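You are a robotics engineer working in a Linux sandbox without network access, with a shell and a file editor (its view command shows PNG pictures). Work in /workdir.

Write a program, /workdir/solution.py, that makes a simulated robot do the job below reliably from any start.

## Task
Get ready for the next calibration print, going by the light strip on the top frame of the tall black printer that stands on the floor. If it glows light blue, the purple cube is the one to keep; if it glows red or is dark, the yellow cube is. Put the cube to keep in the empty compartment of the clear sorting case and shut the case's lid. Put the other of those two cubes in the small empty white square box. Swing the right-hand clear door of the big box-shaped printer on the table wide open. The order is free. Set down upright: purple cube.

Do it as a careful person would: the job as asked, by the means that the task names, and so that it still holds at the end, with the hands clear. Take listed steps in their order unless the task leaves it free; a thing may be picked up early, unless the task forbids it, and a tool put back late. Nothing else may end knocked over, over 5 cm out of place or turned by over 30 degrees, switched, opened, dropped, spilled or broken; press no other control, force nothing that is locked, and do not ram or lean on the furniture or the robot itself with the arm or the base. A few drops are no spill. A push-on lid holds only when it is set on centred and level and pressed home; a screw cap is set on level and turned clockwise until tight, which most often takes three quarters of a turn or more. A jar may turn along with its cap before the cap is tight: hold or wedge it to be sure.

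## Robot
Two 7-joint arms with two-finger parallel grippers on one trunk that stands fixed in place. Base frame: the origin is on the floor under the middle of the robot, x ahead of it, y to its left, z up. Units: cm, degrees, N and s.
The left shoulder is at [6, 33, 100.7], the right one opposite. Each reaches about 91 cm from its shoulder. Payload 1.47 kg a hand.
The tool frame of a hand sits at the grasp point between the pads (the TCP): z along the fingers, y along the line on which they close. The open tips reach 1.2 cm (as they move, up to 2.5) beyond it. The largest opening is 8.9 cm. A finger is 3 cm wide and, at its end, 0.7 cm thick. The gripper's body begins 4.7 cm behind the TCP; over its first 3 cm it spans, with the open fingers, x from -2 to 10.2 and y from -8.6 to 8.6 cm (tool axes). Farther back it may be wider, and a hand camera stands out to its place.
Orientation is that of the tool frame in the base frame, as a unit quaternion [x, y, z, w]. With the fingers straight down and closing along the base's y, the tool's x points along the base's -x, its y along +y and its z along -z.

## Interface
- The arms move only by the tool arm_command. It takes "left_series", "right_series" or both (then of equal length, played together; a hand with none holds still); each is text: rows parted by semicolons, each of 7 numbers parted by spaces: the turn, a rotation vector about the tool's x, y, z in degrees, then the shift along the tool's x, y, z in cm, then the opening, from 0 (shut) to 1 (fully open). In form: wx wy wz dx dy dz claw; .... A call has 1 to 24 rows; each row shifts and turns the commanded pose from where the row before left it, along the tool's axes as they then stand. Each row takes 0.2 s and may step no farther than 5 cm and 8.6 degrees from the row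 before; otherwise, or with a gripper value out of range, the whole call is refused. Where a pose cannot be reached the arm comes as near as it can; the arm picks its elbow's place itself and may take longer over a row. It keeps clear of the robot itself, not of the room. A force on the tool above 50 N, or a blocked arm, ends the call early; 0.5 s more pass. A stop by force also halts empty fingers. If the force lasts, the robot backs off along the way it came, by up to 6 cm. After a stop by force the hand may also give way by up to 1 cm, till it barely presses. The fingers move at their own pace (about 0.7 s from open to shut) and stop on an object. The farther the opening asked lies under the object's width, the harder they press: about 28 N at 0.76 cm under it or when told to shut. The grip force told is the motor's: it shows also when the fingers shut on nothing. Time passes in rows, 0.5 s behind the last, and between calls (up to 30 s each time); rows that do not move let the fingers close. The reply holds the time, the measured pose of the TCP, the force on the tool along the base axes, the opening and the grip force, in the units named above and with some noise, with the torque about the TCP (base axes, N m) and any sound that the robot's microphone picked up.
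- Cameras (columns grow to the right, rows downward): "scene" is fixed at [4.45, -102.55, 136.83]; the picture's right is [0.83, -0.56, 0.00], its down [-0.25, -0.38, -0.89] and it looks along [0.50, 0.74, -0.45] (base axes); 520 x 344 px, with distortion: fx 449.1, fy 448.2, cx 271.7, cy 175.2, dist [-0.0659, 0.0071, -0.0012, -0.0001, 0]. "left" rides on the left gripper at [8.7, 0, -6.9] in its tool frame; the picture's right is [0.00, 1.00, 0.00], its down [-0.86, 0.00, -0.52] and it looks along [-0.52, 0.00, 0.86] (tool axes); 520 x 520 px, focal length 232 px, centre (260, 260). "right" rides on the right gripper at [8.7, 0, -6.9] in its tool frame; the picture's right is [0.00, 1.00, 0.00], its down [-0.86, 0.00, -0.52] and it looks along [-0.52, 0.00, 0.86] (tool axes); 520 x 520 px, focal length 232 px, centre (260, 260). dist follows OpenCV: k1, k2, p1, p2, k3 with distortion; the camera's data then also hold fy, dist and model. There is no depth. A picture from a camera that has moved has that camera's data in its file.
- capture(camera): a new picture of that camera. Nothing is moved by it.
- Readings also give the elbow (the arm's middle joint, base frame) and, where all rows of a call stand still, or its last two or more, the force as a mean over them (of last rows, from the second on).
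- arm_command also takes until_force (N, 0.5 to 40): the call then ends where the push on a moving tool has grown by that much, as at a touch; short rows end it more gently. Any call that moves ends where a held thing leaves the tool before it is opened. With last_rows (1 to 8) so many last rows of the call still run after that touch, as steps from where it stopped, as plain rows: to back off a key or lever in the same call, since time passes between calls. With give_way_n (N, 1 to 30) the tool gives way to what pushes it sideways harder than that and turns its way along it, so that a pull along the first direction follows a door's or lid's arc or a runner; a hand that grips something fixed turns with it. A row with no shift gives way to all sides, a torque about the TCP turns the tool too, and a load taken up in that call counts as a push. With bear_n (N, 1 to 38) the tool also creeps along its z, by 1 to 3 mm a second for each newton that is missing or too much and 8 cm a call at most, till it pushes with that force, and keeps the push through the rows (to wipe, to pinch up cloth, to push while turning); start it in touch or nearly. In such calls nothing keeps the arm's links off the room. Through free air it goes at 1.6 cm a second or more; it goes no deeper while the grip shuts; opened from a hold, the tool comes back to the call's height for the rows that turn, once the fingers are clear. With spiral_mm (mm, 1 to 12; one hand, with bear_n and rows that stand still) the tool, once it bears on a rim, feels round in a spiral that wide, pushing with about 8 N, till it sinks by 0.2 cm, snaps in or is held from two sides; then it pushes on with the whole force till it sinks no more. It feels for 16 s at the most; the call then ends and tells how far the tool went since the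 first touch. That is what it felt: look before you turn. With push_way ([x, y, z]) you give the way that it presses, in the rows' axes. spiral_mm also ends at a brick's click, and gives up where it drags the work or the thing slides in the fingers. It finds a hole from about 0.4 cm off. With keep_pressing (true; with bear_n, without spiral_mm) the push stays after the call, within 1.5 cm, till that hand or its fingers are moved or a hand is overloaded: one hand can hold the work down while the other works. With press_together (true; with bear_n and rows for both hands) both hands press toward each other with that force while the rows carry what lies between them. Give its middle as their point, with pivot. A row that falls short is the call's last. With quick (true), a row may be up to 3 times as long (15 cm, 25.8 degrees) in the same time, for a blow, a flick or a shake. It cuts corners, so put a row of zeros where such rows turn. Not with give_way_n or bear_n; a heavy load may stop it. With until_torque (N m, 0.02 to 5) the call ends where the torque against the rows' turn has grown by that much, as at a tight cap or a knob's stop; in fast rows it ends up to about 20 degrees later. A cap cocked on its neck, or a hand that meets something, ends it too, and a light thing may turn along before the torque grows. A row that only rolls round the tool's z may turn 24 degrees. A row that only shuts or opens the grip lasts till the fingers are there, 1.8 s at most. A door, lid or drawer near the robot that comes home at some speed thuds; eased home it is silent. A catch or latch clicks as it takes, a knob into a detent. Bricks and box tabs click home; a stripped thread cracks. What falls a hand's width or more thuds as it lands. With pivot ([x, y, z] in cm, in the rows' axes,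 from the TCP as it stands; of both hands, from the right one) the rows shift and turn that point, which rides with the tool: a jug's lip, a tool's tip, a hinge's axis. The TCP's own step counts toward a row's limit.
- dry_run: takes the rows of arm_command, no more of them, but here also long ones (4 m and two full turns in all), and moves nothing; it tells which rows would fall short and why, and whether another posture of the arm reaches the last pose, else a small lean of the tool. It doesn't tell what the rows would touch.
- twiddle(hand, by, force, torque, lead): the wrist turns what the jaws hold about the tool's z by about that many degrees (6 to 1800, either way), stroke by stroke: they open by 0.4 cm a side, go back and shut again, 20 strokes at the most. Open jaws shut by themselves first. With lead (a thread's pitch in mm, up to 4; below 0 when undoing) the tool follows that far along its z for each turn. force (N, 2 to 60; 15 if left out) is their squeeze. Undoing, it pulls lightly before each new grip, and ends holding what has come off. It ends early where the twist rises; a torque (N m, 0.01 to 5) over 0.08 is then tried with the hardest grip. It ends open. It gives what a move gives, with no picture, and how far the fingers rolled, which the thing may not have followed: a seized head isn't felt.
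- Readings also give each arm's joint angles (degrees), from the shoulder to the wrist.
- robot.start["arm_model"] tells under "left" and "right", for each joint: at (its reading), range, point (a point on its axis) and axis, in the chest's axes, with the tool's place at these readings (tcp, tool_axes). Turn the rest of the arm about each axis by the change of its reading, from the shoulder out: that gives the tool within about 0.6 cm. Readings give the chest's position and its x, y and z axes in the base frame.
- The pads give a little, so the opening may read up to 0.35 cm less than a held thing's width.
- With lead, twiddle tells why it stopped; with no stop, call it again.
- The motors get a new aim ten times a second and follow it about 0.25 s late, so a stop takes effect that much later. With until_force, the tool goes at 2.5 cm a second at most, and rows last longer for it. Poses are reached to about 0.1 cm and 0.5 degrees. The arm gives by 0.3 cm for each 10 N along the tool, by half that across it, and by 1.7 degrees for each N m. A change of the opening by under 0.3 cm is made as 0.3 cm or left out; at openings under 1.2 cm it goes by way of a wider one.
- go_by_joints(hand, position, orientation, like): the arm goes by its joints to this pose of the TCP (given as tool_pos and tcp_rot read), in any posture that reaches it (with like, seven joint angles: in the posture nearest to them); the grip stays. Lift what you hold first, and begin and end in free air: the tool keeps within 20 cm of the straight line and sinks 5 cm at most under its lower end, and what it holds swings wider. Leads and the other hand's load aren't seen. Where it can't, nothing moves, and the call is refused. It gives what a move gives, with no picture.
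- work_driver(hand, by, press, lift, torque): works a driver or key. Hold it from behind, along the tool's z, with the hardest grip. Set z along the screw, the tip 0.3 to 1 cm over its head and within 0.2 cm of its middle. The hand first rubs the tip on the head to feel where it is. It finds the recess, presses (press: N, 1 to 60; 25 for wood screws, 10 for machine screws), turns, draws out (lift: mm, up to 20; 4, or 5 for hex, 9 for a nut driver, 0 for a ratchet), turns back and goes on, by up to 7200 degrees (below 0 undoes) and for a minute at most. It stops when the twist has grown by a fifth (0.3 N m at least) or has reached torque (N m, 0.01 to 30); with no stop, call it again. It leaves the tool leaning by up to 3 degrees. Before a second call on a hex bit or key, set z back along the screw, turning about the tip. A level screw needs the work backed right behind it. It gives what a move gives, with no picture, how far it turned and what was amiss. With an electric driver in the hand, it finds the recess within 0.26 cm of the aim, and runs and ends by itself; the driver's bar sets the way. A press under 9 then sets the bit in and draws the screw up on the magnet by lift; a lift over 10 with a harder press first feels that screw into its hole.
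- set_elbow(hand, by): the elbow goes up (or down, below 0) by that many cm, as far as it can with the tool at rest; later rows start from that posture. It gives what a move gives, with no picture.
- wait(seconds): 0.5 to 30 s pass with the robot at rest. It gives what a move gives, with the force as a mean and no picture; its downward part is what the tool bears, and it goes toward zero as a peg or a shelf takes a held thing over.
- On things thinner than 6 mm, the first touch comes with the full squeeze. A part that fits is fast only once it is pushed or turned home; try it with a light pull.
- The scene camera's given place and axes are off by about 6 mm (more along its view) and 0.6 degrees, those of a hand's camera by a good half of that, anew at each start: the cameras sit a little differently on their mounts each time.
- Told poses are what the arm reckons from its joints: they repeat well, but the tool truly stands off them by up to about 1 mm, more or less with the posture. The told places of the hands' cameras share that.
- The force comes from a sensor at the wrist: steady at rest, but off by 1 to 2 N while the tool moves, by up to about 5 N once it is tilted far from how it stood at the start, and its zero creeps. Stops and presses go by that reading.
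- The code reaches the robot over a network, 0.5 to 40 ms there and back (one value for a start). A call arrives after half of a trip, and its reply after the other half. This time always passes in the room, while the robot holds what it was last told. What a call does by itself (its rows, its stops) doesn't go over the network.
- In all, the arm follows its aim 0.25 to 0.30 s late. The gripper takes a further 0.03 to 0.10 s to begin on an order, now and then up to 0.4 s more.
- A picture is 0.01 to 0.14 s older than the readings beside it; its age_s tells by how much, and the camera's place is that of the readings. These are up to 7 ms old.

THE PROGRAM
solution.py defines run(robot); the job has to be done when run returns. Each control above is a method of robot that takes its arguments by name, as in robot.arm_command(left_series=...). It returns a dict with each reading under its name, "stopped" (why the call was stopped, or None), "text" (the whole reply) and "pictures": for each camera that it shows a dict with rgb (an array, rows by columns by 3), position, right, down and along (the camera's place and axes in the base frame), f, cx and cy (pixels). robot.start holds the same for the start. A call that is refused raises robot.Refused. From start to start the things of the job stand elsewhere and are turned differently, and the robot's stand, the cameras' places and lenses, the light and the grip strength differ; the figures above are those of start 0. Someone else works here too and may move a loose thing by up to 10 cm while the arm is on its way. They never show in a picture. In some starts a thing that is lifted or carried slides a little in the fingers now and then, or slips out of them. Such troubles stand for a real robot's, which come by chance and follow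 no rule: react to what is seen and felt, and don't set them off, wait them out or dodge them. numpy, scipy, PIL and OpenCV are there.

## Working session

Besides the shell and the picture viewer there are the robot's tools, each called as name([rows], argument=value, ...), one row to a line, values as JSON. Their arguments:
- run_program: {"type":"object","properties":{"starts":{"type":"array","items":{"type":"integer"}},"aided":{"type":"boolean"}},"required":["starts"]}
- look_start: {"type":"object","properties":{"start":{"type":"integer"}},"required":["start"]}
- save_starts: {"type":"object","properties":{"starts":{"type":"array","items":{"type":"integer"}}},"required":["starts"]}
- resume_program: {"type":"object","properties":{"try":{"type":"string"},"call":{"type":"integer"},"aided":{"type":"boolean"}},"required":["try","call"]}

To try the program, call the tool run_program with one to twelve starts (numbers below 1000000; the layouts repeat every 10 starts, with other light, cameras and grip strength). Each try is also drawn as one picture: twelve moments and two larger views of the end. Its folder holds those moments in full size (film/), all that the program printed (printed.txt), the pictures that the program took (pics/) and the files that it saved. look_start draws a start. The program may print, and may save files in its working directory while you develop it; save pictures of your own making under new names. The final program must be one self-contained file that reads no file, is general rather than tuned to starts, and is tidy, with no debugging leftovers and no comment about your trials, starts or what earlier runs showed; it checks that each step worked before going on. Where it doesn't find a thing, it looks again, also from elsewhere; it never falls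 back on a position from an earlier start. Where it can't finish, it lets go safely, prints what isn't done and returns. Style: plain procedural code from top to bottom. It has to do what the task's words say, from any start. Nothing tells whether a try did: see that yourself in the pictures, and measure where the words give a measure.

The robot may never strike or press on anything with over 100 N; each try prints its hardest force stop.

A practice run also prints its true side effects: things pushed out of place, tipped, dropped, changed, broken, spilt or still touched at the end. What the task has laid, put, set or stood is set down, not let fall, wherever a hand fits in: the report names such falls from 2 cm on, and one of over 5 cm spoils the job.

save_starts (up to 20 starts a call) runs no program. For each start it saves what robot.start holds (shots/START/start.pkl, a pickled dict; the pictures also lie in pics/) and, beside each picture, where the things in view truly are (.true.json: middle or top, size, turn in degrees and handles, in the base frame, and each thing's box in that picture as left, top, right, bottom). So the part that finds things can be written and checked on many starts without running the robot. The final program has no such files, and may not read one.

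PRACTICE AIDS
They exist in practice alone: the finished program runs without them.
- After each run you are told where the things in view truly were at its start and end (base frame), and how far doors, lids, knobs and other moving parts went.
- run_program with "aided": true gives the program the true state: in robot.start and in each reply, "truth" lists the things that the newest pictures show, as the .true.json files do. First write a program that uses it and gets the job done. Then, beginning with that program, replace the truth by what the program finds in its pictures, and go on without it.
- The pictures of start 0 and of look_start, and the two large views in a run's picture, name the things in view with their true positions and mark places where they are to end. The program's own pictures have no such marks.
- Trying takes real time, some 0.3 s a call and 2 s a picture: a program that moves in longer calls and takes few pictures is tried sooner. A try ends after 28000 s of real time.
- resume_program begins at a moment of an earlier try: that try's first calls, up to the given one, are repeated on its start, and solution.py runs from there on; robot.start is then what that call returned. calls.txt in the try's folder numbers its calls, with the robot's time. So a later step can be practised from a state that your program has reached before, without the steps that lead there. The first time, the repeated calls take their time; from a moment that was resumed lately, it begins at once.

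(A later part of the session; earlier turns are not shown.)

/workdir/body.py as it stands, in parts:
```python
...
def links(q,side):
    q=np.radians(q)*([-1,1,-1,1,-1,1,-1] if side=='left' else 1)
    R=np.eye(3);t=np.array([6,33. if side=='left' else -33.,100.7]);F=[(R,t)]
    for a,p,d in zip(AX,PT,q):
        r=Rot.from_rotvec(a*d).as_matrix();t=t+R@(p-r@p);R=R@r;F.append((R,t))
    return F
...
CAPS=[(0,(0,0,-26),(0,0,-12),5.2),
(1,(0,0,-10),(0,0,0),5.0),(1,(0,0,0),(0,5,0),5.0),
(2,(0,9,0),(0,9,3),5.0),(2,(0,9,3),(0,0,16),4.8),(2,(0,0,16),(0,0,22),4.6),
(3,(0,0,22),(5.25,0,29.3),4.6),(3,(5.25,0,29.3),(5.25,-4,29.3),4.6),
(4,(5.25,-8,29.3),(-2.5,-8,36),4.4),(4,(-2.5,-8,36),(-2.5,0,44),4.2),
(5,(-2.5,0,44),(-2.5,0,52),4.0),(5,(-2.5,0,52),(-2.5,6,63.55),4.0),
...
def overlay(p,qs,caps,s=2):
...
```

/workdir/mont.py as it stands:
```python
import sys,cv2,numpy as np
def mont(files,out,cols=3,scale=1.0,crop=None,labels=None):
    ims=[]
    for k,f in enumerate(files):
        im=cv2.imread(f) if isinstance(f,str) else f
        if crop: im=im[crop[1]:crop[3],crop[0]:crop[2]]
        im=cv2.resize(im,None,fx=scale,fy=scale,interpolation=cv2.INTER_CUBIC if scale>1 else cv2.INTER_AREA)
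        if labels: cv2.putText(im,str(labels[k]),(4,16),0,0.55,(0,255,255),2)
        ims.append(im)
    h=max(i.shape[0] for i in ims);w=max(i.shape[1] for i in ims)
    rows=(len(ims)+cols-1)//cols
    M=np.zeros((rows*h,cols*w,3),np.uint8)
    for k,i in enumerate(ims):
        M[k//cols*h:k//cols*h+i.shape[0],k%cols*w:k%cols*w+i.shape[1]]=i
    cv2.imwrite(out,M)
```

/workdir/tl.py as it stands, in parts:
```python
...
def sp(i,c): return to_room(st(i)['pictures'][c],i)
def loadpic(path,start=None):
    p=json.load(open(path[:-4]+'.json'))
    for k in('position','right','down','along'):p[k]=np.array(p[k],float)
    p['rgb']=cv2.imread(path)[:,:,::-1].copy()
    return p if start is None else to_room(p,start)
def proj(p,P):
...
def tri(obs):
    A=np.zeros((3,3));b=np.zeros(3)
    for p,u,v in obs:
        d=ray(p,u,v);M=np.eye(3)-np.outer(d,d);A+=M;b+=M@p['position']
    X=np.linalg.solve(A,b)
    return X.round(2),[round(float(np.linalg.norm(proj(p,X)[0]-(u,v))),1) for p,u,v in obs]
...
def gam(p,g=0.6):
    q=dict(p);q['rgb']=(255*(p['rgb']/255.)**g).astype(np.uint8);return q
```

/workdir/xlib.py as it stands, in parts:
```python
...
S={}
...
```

```bash
cd /workdir; ls runs/003_start1 runs/003_start1/*/; head -c 6000 runs/003_start1/printed.txt; head -20 runs/003_start1/calls.txt
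```

```text
runs/003_start1:
calls.txt
film
film.png
pics
printed.txt
solution.py

runs/003_start1/film/:
00_0s.png
01_6s.png
02_12s.png
03_18s.png
04_23s.png
05_28s.png
06_28s.png
07_33s.png
08_39s.png
09_45s.png
10_51s.png
11_53s.png

runs/003_start1/pics/:
000_left.json
000_left.png
000_right.json
000_right.png
000_scene.json
000_scene.png
021_right.json
021_right.png
024_right.json
024_right.png
029_right.json
029_right.png
034_right.json
034_right.png
040_right.json
040_right.png
044_right.json
044_right.png
047_right.json
047_right.png
051_right.json
051_right.png
['Refused', 'start']
goq err 0.30 left t 1.1 p [30.42, 8.88, 125.87] q [36.2, -23.6, 6.3, 93.0, 1.1, 100.5, -130.2] F [0.0, 0.1, 0.3] o 8.88 stop None
goq err 1.50 left t 3.0 p [27.47, 17.39, 129.73] q [34.5, -40.2, 0.5, 100.2, 0.8, 99.8, -130.9] F [0.1, -0.1, 0.3] o 8.88 stop None
time: 3.0
left_tool_pos: [27.47, 17.39, 129.73]
left_tcp_rot: [-0.118, 0.977, -0.12, 0.128]
left_contact_force: [0.1, -0.1, 0.3]
left_moment: [0.04, 0.07, -0.01]
left_opening: 8.88
left_gripper_force: 0.0
left_joint angles: [34.5, -40.2, 0.5, 100.2, 0.8, 99.8, -130.9]
left_elbow: [-6.28, 41.41, 126.5]
right_tool_pos: [28.69, -26.63, 124.9]
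right_tcp_rot: [0.0, 1.0, 0.0, 0.0]
right_contact_force: [0.1, -0.2, 0.3]
right_moment: [0.02, 0.01, 0.0]
right_opening: 8.88
right_gripper_force: 0.1
right_joint angles: [69.8, -40.4, -23.0, 97.2, -17.0, 119.7, -136.7]
right_elbow: [2.61, -48.11, 126.11]
chest position: [-0.01, -0.01, 100.7]
chest axes: [[1.0, 0.0, 0.0], [0.0, 1.0, 0.0], [0.0, 0.0, 1.0]]
goq err 1.00 left t 4.5 p [37.28, 27.11, 135.16] q [10.6, -34.2, -0.1, 92.2, 0.2, 91.7, -104.4] F [-0.4, -0.2, 0.9] o 8.88 stop None
goq err 0.70 left t 5.8 p [41.4, 42.17, 140.62] q [-14.6, -28.0, 0.0, 83.9, 0.1, 84.1, -77.9] F [-0.8, -0.7, 1.5] o 8.88 stop None
goq err 0.88 left t 7.1 p [37.32, 59.06, 146.23] q [-41.0, -22.0, 0.4, 75.8, 1.2, 76.3, -52.7] F [-1.2, -1.2, 1.9] o 8.88 stop None
goq err 1.20 left t 9.2 p [24.92, 73.14, 151.76] q [-66.3, -16.1, 1.0, 68.1, 0.5, 67.8, -26.4] F [-1.3, -0.8, 2.2] o 8.88 stop None
goq err 4.20 left t 10.5 p [6.0, 80.13, 157.13] q [-85.8, -9.6, -3.1, 59.2, -1.5, 60.8, 0.7] F [-1.6, -0.4, 2.2] o 8.88 stop None
goq err 4.60 left t 12.5 p [5.95, 68.76, 177.52] q [-82.6, -6.9, -5.4, 40.5, -2.8, 39.8, 1.2] F [-2.8, 0.2, 3.9] o 8.88 stop None
goq err 7.90 left t 13.8 p [5.96, 47.64, 189.53] q [-80.7, -1.5, -8.0, 16.8, -1.7, 21.4, 0.6] F [-4.1, 1.1, 5.5] o 8.88 stop None
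goq err 13.50 left t 15.1 p [5.99, 22.93, 188.89] q [-76.5, 0.3, -12.4, -0.5, -0.7, 0.4, -0.3] F [-3.9, 2.7, 5.7] o 8.88 stop None
goq err 0.50 right t 16.3 p [13.21, -13.15, 133.87] q [70.4, -49.8, 0.1, 99.9, -0.4, 100.2, -139.5] F [0.9, -0.1, -0.8] o 8.88 stop None
goq err 0.42 right t 17.6 p [13.23, -8.99, 139.4] q [72.9, -49.6, 0.2, 99.6, -0.1, 85.5, -111.7] F [1.3, -0.3, -1.4] o 8.88 stop None
goq err 0.64 right t 18.9 p [12.57, -6.38, 145.67] q [75.6, -49.8, 0.1, 99.8, 0.4, 70.3, -84.3] F [1.6, -0.6, -2.5] o 8.88 stop None
goq err 0.86 right t 20.2 p [11.28, -5.44, 152.44] q [78.3, -49.9, 0.2, 99.9, 0.7, 55.1, -56.2] F [2.1, -0.2, -2.9] o 8.88 stop None
goq err 1.38 right t 21.6 p [9.74, -6.29, 159.08] q [81.1, -49.8, 0.2, 99.7, 1.3, 40.5, -28.7] F [2.5, -0.3, -3.8] o 8.88 stop None
goq err 1.40 right t 22.9 p [8.16, -9.05, 165.23] q [84.1, -50.0, 0.2, 99.9, 1.4, 25.1, -1.1] F [2.6, -0.4, -4.3] o 8.88 stop None
dict_keys(['stopped', 'text', 'taken', 'pictures']) taken
goq err 16.30 left t 24.3 p [9.83, 23.82, 188.84] q [-90.3, 0.5, -18.5, -0.5, -3.0, 0.0, -0.6] F [-4.3, 2.4, 5.5] o 8.88 stop None
goq err 31.10 left t 26.0 p [13.14, 25.93, 188.9] q [-103.9, 0.2, -29.7, -0.2, -0.8, -0.1, -0.5] F [-4.2, 2.4, 5.6] o 8.88 stop None
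goq err 11.70 left t 28.2 p [5.96, 22.98, 188.94] q [-75.9, 0.1, -8.1, -0.1, -7.3, 0.1, 1.4] F [-4.1, 2.5, 5.4] o 8.88 stop None
goq err 20.80 left t 29.8 p [-1.15, 25.88, 188.97] q [-54.7, -0.1, 10.9, 0.0, -1.3, 0.4, 0.0] F [-3.9, 2.6, 5.4] o 8.88 stop None
goq err 32.80 left t 31.6 p [-3.98, 33.01, 188.97] q [-32.4, -0.1, 32.8, 0.0, -0.2, 0.3, -0.3] F [-3.8, 2.8, 5.3] o 8.88 stop None
goq err 25.93 left t 33.2 p [-2.8, 38.04, 188.97] q [-16.2, -0.3, 47.8, 0.4, 0.0, -0.3, -1.6] F [-4.2, 2.2, 5.3] o 8.88 stop None
goq err 50.90 left t 35.3 p [0.91, 41.71, 188.96] q [-1.7, -0.3, 60.4, 0.3, 4.4, -0.3, -3.1] F [-4.4, 2.5, 5.4] o 8.88 stop None
goq err 76.20 left t 37.8 p [6.01, 43.08, 188.93] q [13.8, -0.2, 74.6, 0.1, 4.7, 0.0, -3.2] F [-4.2, 2.5, 5.5] o 8.88 stop None
goq err 1.35 right t 38.9 p [7.84, -13.3, 170.41] q [84.1, -50.0, 0.3, 99.8, 2.1, 10.4, -1.4] F [2.4, -0.2, -4.6] o 8.88 stop None
goq err 2.30 right t 40.0 p [7.24, -18.79, 174.28] q [84.5, -50.1, 0.4, 100.1, 2.3, -5.0, -2.0] F [2.3, 0.3, -4.3] o 8.88 stop None
goq err 37.95 left t 41.5 p [6.02, 43.16, 188.94] q [13.9, -0.2, 74.6, 0.0, 4.7, 0.1, -3.3] F [-4.3, 2.4, 5.6] o 8.88 stop None
goq err 76.30 left t 43.7 p [5.98, 43.06, 188.96] q [13.7, -0.2, 74.4, 0.1, 4.7, 0.0, -2.9] F [-4.3, 2.4, 5.5] o 8.88 stop None
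goq err 14.90 left t 45.4 p [-1.22, 40.2, 188.94] q [-7.8, -0.2, 52.1, -0.1, 3.0, 0.4, -2.2] F [-4.2, 2.3, 5.7] o 8.88 stop None
goq err 29.90 left t 47.2 p [-4.12, 32.98, 188.94] q [-29.2, 0.0, 29.9, -0.1, -1.1, 0.1, 0.6] F [-4.2, 2.7, 5.6] o 8.88 stop None
goq err 8.20 left t 48.6 p [-1.09, 25.84, 188.89] q [-51.4, 0.2, 7.3, -0.4, -1.7, 0.3, 0.9] F [-4.2, 2.8, 5.5] o 8.88 stop None
goq err 16.80 left t 50.0 p [6.0, 22.88, 188.96] q [-73.2, -0.3, -15.6, 0.6, -2.4, -0.4, 1.2] F [-4.1, 2.6, 5.3] o 8.88 stop None
goq err 0.95 right t 51.2 p [13.6, -16.57, 171.89] q [64.8, -50.0, 0.1, 99.9, 0.2, 5.2, -0.1] F [2.1, -0.1, -4.1] o 8.88 stop None
goq err 0.30 right t 52.4 p [21.18, -17.92, 168.84] q [44.8, -49.9, 0.0, 99.8, 0.3, 15.3, -0.2] F [1.9, 0.4, -3.5] o 8.88 stop None
line err 0.16 right t 53.4 p [21.02, -17.93, 173.83] q [44.5, -41.4, 0.2, 84.1, 0.4, 22.7, -0.1] F [2.1, 0.2, -3.5] o 8.88 stop None
time: 53.4
left_tool_pos: [5.99, 22.91, 188.91]
left_tcp_rot: [-0.001, -0.001, 0.708, -0.706]
left_contact_force: [-4.1, 2.6, 5.6]
left_moment: [0.47, 0.66, 0.08]
left_opening: 8.88
left_gripper_force: 0.0
left_joint angles: [-72.9, 0.0, -15.2, 0.1, -2.4, -0.2, 0.7]
left_elbow: [6.19, 38.21, 129.99]
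right_tool_pos: [21.02, -17.93, 173.83]
right_tcp_rot: [0.499, 0.206, 0.778, -0.323]
right_contact_force: [2.1, 0.2, -3.5]
right_moment: [0.36, -0.46, 0.18]
right_opening: 8.88
right_gripper_force: 0.0
right_joint angles: [44.5, -41.4, 0.2, 84.1, 0.4, 22.7, -0.1]
right_elbow: [-5.01, -43.8, 126.11]
right joints allow a turn about the 1 1.1 s go_by_joints
2 3.0 s go_by_joints
3 4.5 s go_by_joints
4 5.8 s go_by_joints
5 7.1 s go_by_joints
6 9.2 s go_by_joints
7 10.5 s go_by_joints
8 12.5 s go_by_joints
9 13.8 s go_by_joints
10 15.1 s go_by_joints
11 16.3 s go_by_joints
12 17.6 s go_by_joints
13 18.9 s go_by_joints
14 20.2 s go_by_joints
15 21.6 s go_by_joints
16 22.9 s go_by_joints
17 22.9 s capture
18 24.3 s go_by_joints
19 26.0 s go_by_joints
20 26.0 s capture
```

View /workdir/runs/003_start1/film.png

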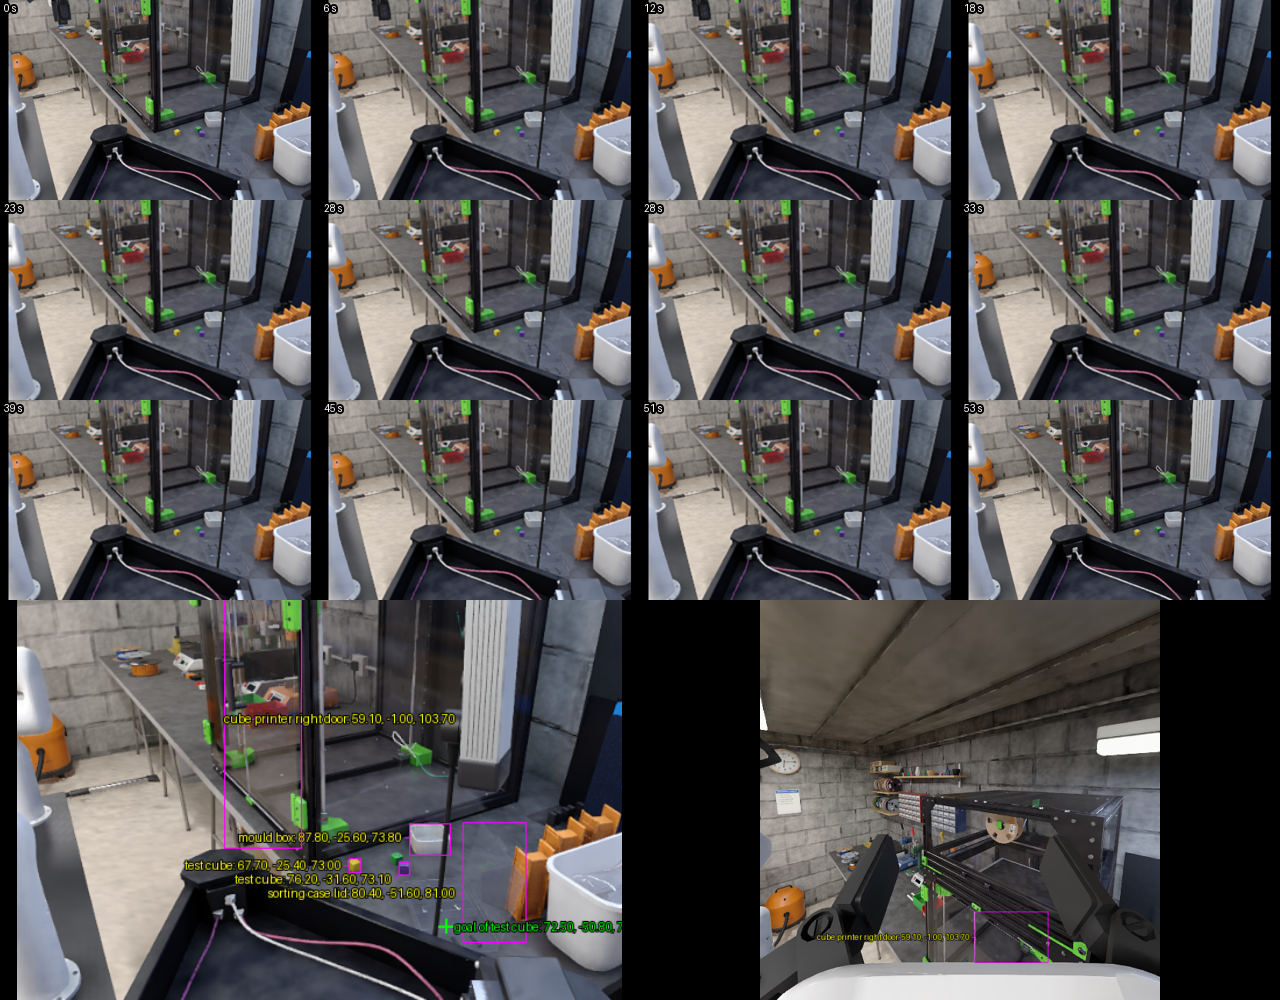

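```bash
cd /workdir; cat >> body.py <<'E'
def spheres(q,side,caps):
    F=links(q,side);S=[];m=np.array([1,-1 if side=='left' else 1,1])
    for l,a,b,r in caps:
        a=np.array(a,float)*m;b=np.array(b,float)*m;n=max(2,int(np.linalg.norm(b-a)/2.5)+1)
        for s in np.linspace(0,1,n): S.append((F[l][0]@(a+s*(b-a))+F[l][1],r,l))
    return S
E
cat > t1.py <<'E'
from body import *
d='runs/003_start1/pics/'
Q={'021':[-76.5,0.3,-12.4,-.5,-.7,.4,-.3],'024':[-103.9,0.2,-29.7,-.2,-.8,-.1,-.5],'029':[-32.4,-.1,32.8,0,-.2,.3,-.3],'034':[13.8,-.2,74.6,.1,4.7,0,-3.2],'040':[13.7,-.2,74.4,.1,4.7,0,-2.9],'044':[-29.2,0,29.9,-.1,-1.1,.1,.6],'047':[-73.2,-.3,-15.6,.6,-2.4,-.4,1.2]}
ims=[overlay(gam(loadpic(d+k+'_right.png'),0.8),{'left':q},CAPS,2.5)[:,300:1000] for k,q in Q.items()]
mont(ims[:3],'v/a.png',3);mont(ims[4:],'v/b.png',3)
E
python3 t1.py
```

```text
(no output)
```

View /workdir/v/a.png

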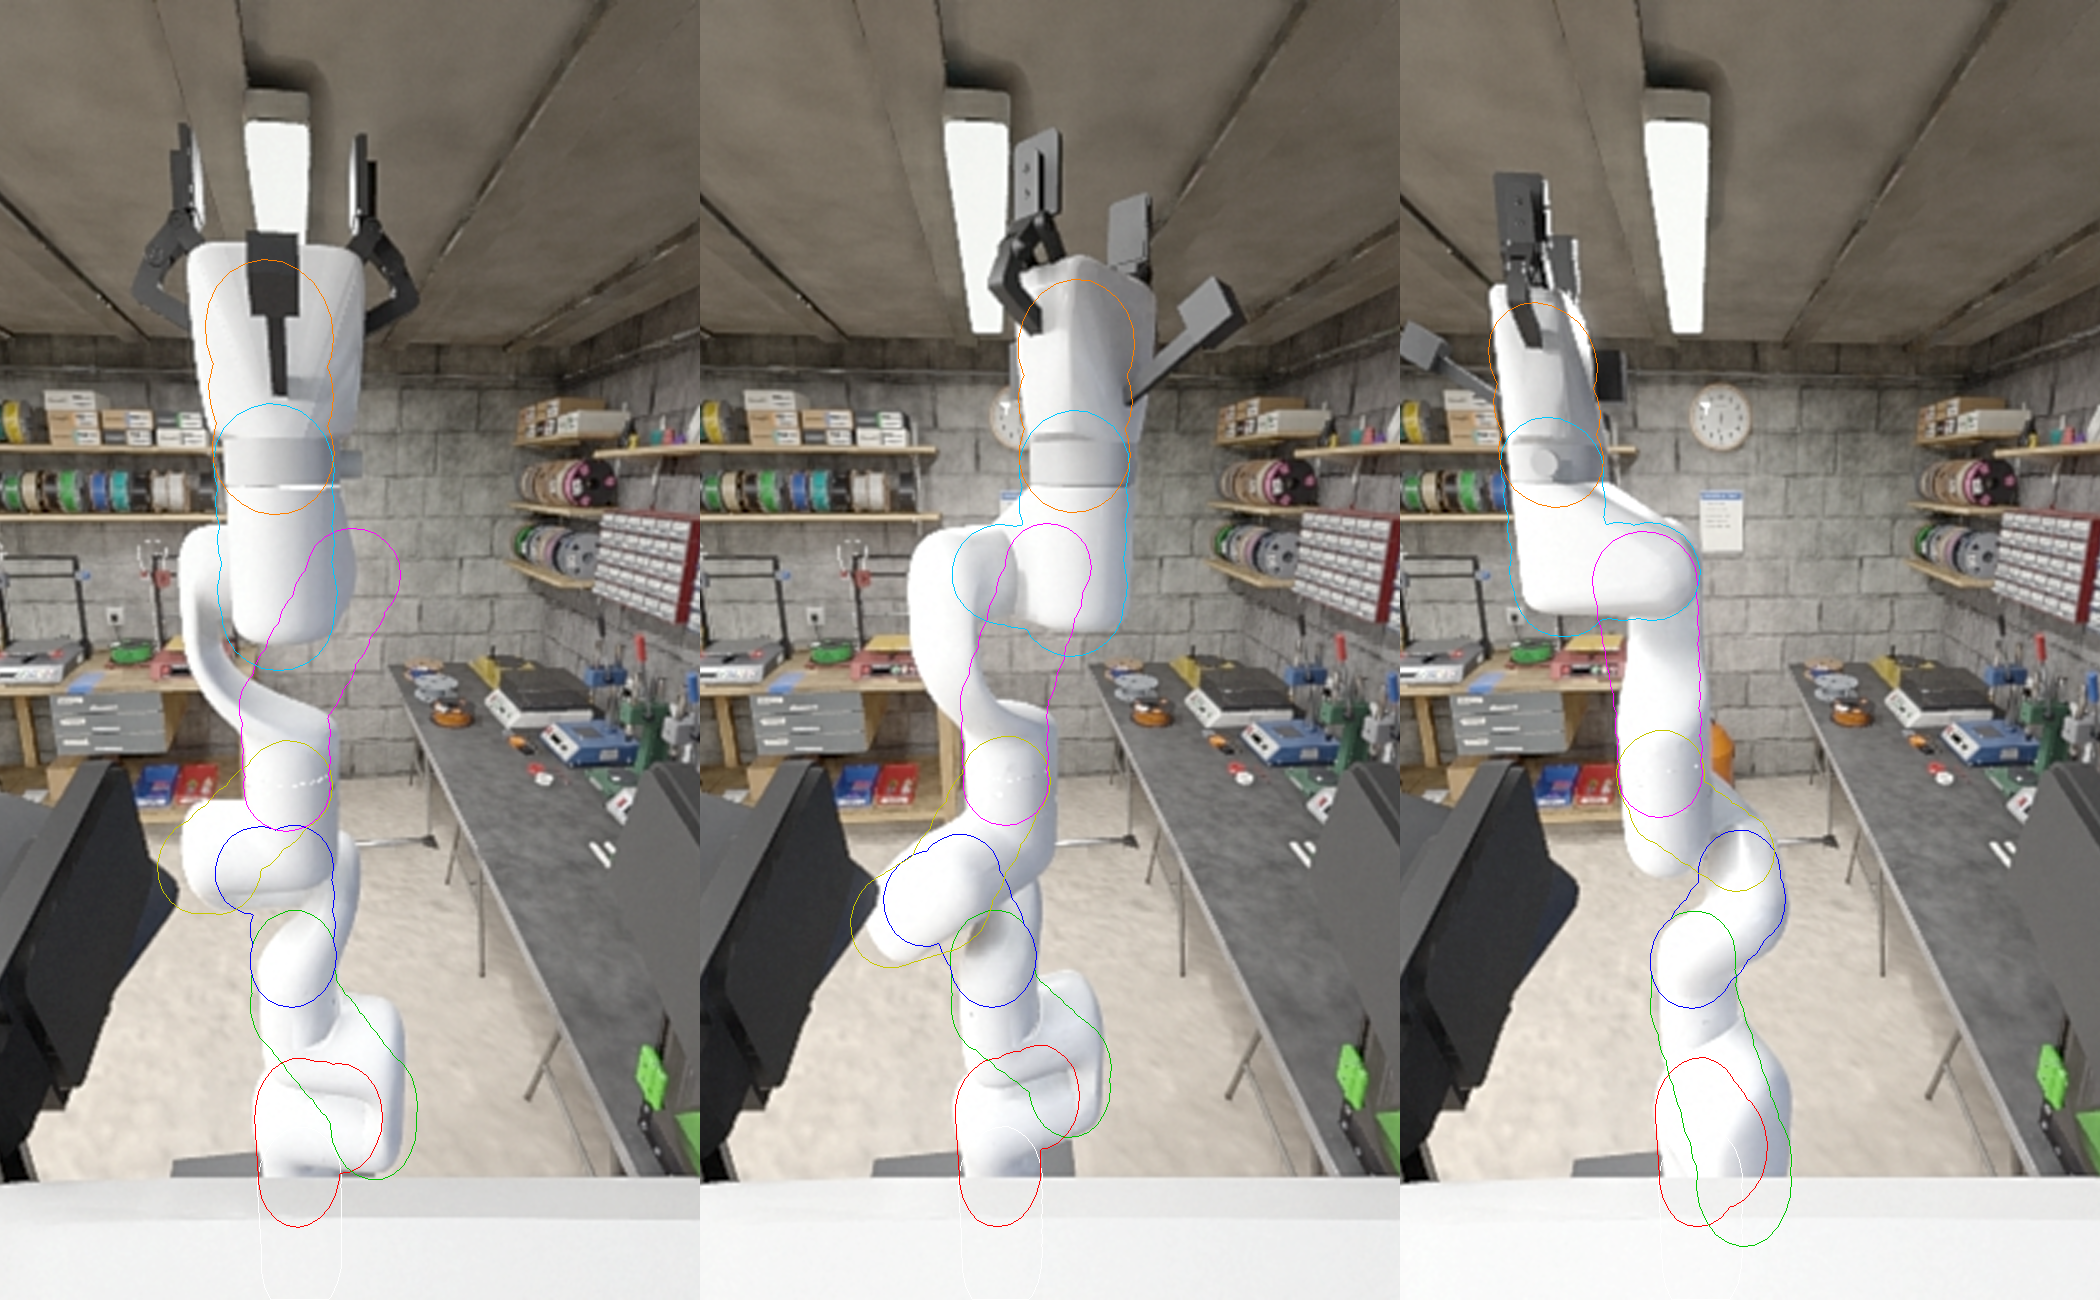

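View /workdir/v/b.png

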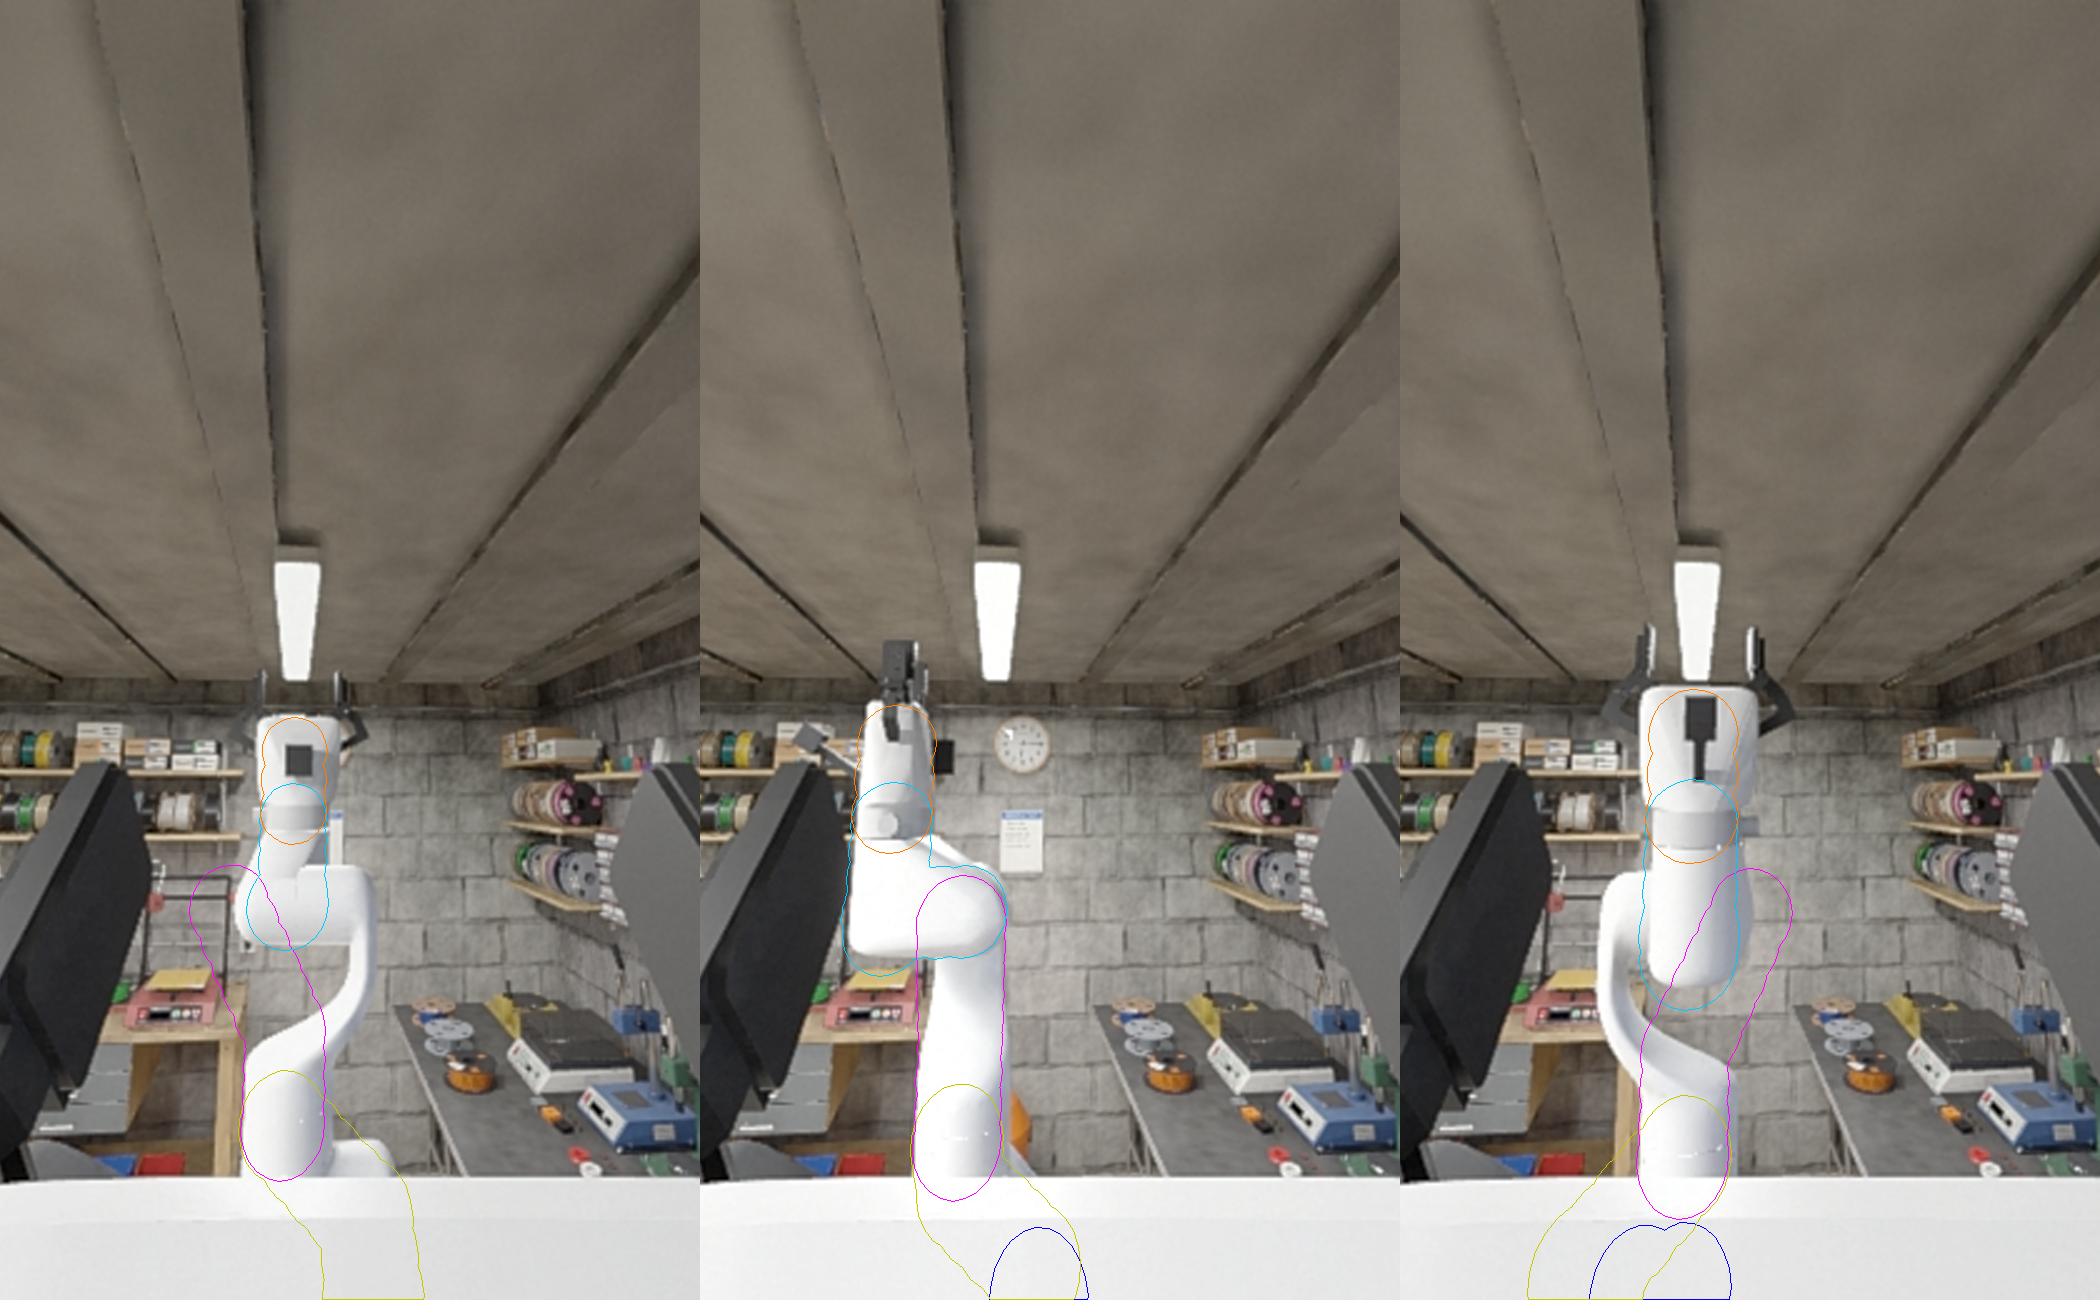

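```bash
cd /workdir; cat >> tl.py <<'E'
def rect(p,o,e1,e2,r1,r2,s=14,grid=5):
    a=np.arange(r1[0],r1[1],1/s);b=np.arange(r2[1],r2[0],-1/s)
    A,B=np.meshgrid(a,b);P=np.array(o)+A[...,None]*np.array(e1)+B[...,None]*np.array(e2)
    uv=np.nan_to_num(proj(p,P.reshape(-1,3)),nan=-9).reshape(*A.shape,2).astype(np.float32)-0.5
    im=cv2.remap(np.ascontiguousarray(p['rgb'][:,:,::-1]),uv[...,0],uv[...,1],cv2.INTER_CUBIC)
    if grid:
        for x in np.arange(np.ceil(r1[0]/grid)*grid,r1[1],grid):
            X=int((x-r1[0])*s);cv2.putText(im,'%g'%x,(X-8,12),0,0.42,(0,255,255),1)
            for y in np.arange(np.ceil(r2[0]/grid)*grid,r2[1],grid): cv2.drawMarker(im,(X,int((r2[1]-y)*s)),(0,0,255),cv2.MARKER_CROSS,5,1)
        for y in np.arange(np.ceil(r2[0]/grid)*grid,r2[1],grid): cv2.putText(im,'%g'%y,(2,int((r2[1]-y)*s)+4),0,0.42,(0,255,255),1)
    return im
E
cat > t1.py <<'E'
from body import *
d='runs/003_start1/pics/'
Q={'021':[-76.5,0.3,-12.4,-.5,-.7,.4,-.3],'029':[-32.4,-.1,32.8,0,-.2,.3,-.3],'034':[13.8,-.2,74.6,.1,4.7,0,-3.2]}
ims=[]
p=loadpic(d+'021_right.png');F=links(Q['021'],'left');R,t=F[5]
ims.append(rect(p,t+R@[-2.5,0,0],-R[:,1],R[:,2],(-15,15),(-10,95)))
p=loadpic(d+'034_right.png');F=links(Q['034'],'left');R,t=F[5]
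ims.append(rect(p,t+R@[3,0,0],-R[:,1],R[:,2],(-15,15),(-10,95)))
p=loadpic(d+'029_right.png');F=links(Q['029'],'left');R,t=F[5]
ims.append(rect(p,t,R[:,0],R[:,2],(-25,15),(-10,95)))
mont(ims,'v/a.png',3)
ims=[]
p=loadpic(d+'021_right.png');F=links(Q['021'],'left');R,t=F[7];o=R@[-10.1,0,88.23]+t
ims.append(rect(p,o,-R[:,1],R[:,2],(-12,12),(-20,5),28,1))
p=loadpic(d+'029_right.png');F=links(Q['029'],'left');R,t=F[7];o=R@[-10.1,0,88.23]+t
ims.append(rect(p,o,-R[:,0],R[:,2],(-10,14),(-20,5),28,1))
mont(ims,'v/b.png',3)
E
python3 t1.py
```

```text
(no output)
```

View /workdir/v/a.png

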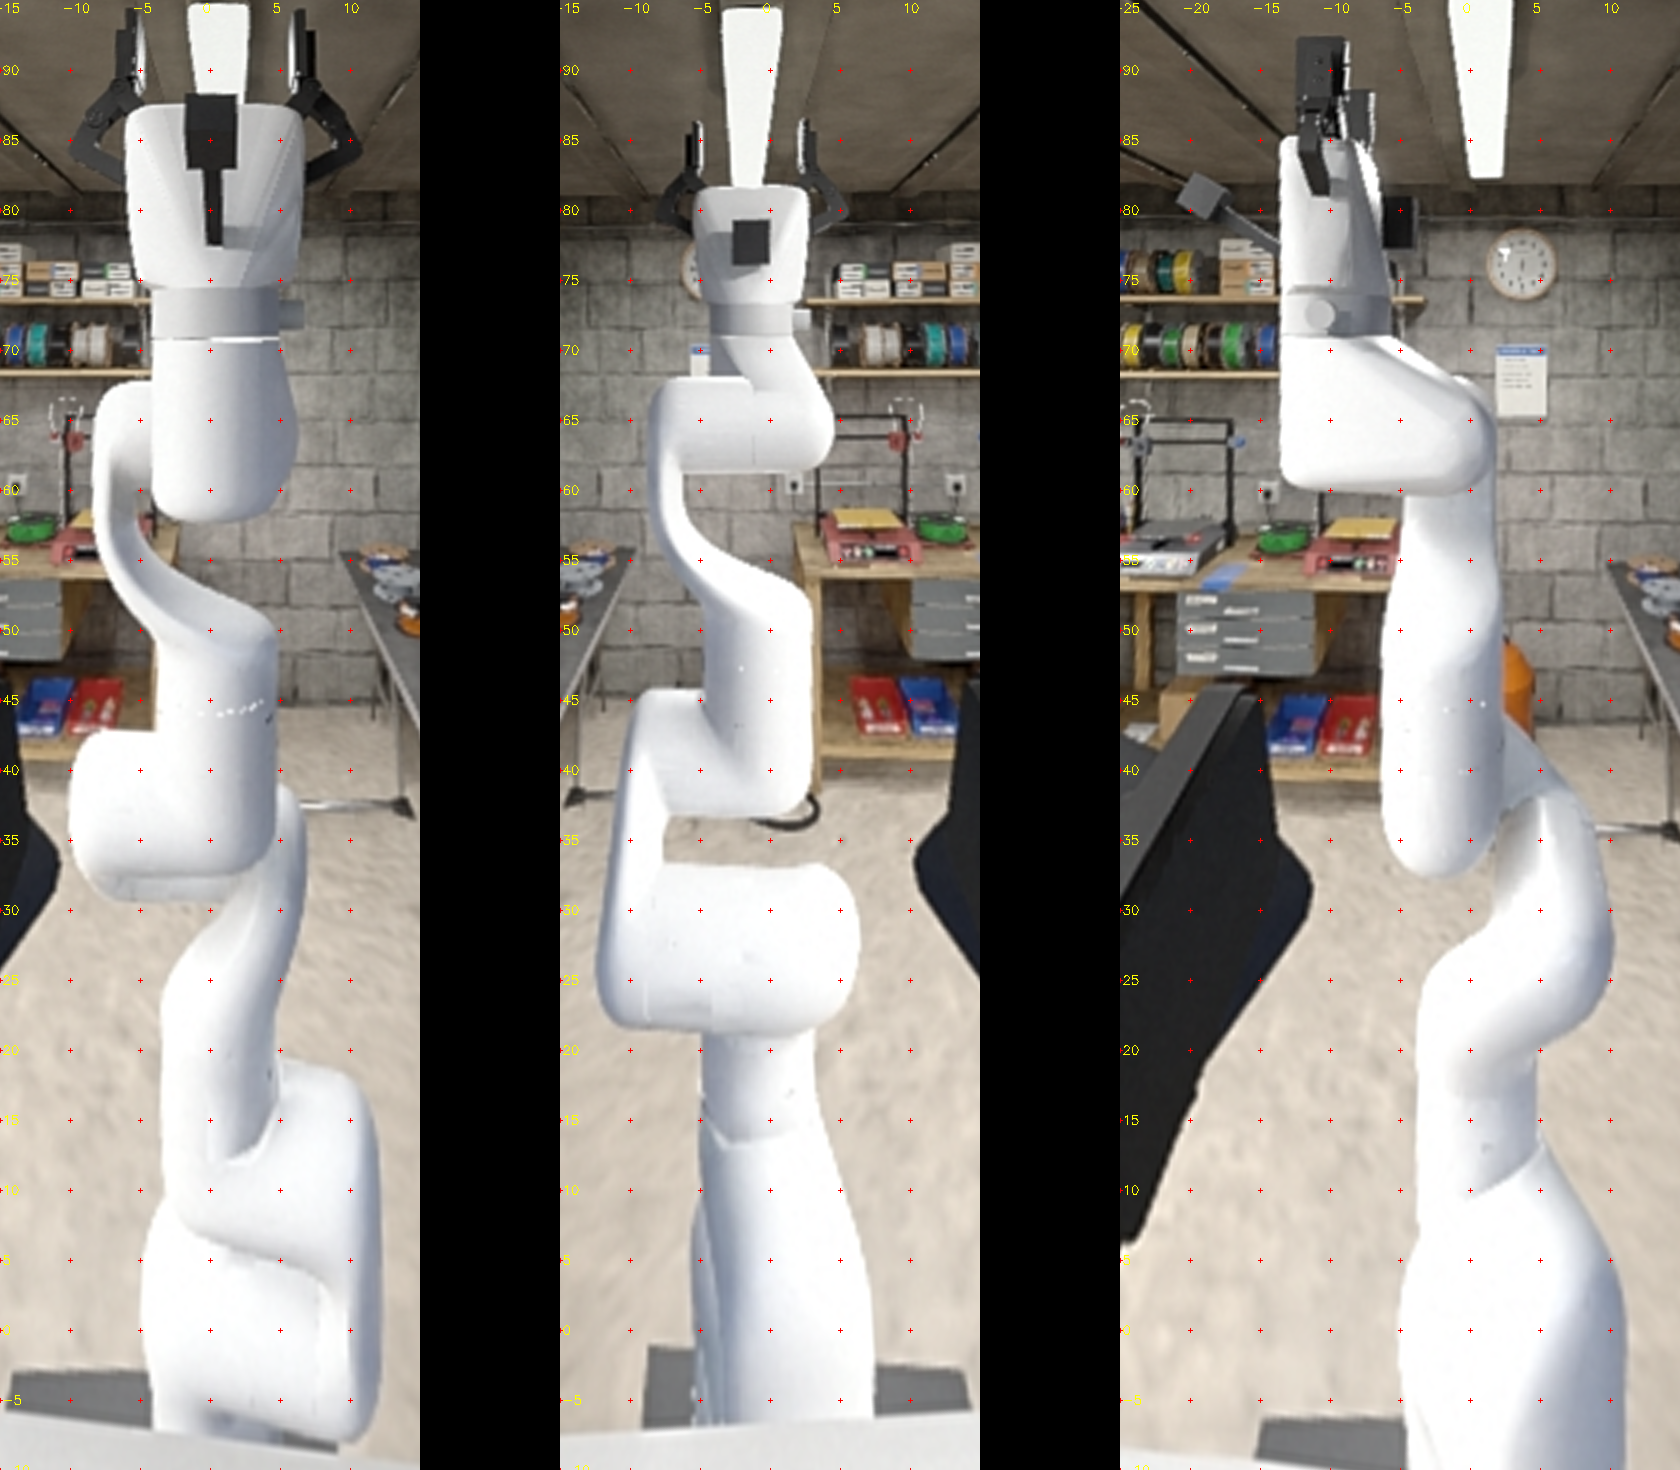

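View /workdir/v/b.png

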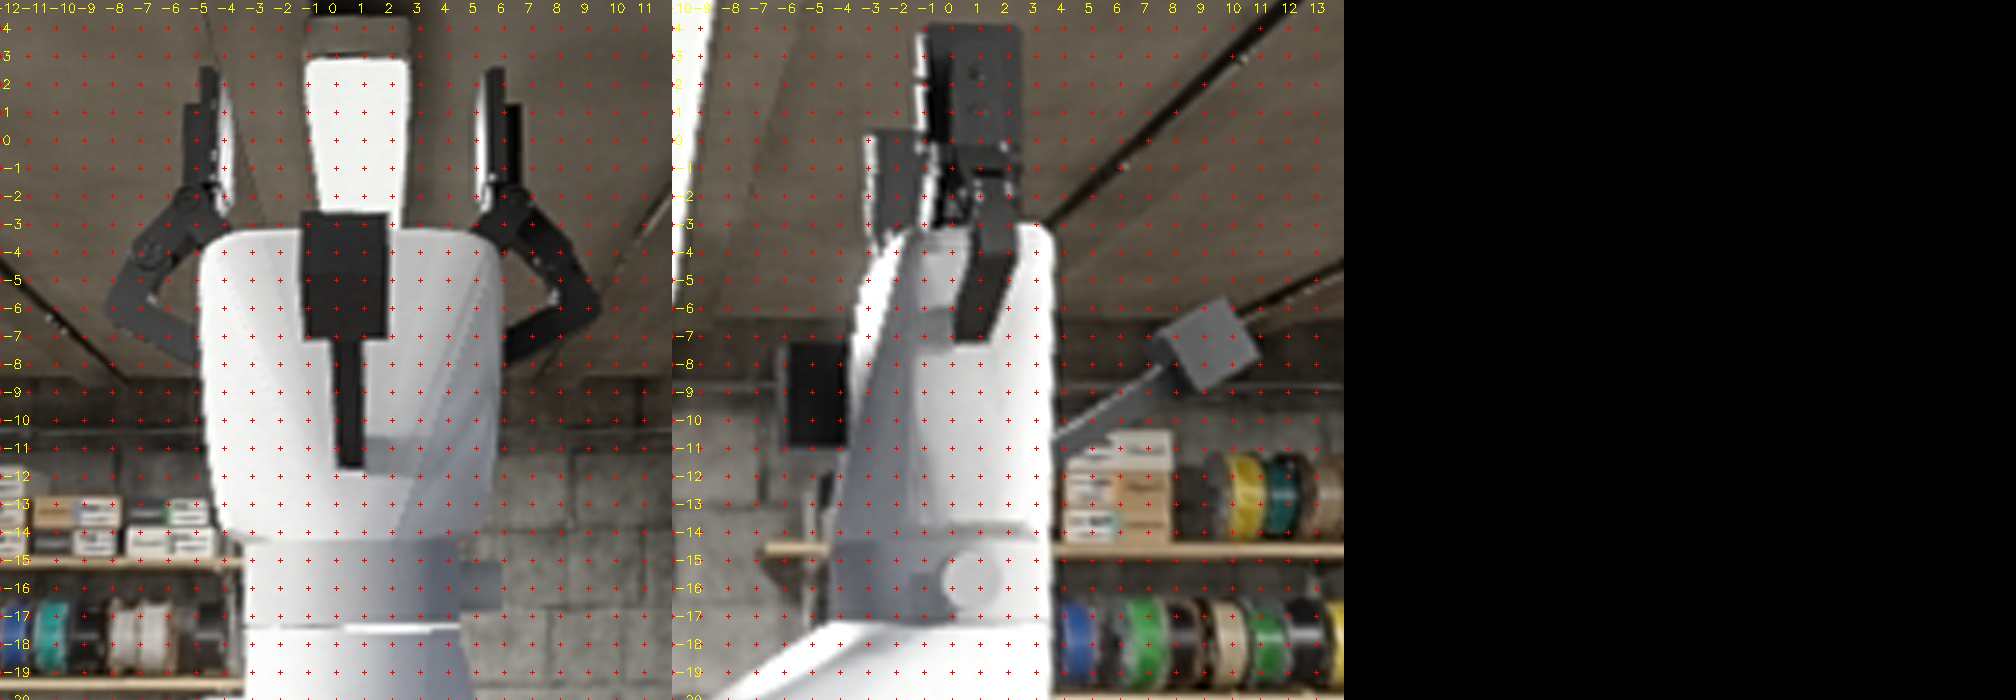

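```bash
cd /workdir; cat > t2.py <<'E'
from tl import *
def green(rgb):
    f=cv2.GaussianBlur(rgb.astype(np.float32),(0,0),0.7);r,g,b=f[...,0],f[...,1],f[...,2]
    return (g>1.1*r+4)&(g>1.35*b+4)&(g>50)
ims=[]
for i,c in[(0,'left'),(2,'left'),(5,'left'),(19,'right'),(8,'scene'),(11,'scene'),(13,'scene'),(4,'scene')]:
    p=sp(i,c);m=green(p['rgb']);im=p['rgb'][:,:,::-1].copy();im[m]=(0,0,255);ims.append(im)
mont(ims,'v/a.png',4,0.95)
guess={'RL':(53.4,-17.2,84.3),'RU':(53.4,-17.2,122.5),'LL':(53.4,44,84.3),'LU':(53.4,44,122.5),'catch':(54,13.4,75),'mR':(61,-13,77),'mL':(61,40,77),'mB':(110,13,77),'catchU':(54,13.4,132)}
obs={k:[] for k in guess}
for i in range(20):
  for c in('left','right','scene'):
    p=sp(i,c);m=green(p['rgb']).astype(np.uint8);n,l,s,ce=cv2.connectedComponentsWithStats(m)
    for k,g in guess.items():
        uv=proj(p,g)[0];D=np.linalg.norm(g-p['position'])
        if not np.isfinite(uv).all():continue
        d=np.linalg.norm(ce[1:]+0.5-uv,axis=1)*D/p['f'];j=d.argmin()+1
        if d.min()<3.5 and s[j,4]>8 and s[j,0]>0 and s[j,1]>0 and s[j,0]+s[j,2]<520: obs[k].append((p,*(ce[j]+.5)))
for k,o in obs.items():
    if len(o)<3: print(k,len(o));continue
    for it in range(3):
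        X,e=tri(o);e=np.array(e);o=[a for a,b in zip(o,e) if b<=max(2.5*np.median(e),1.5)]
    print(k,len(o),X,np.median(e))
E
python3 t2.py
```

```text
RL 41 [ 54.42 -16.42  84.14] 2.7
RU 12 [ 54.02 -17.81 124.26] 3.9000000000000004
LL 34 [53.86 44.54 84.79] 2.7
LU 6 [ 54.32  43.26 123.77] 3.15
catch 45 [54.01 13.42 74.26] 1.7
mR 47 [ 60.96 -13.93  76.69] 6.1
mL 34 [61.68 39.85 76.51] 2.0
mB 42 [111.12  13.42  76.75] 3.95
catchU 8 [ 53.46   7.   133.52] 3.6
```

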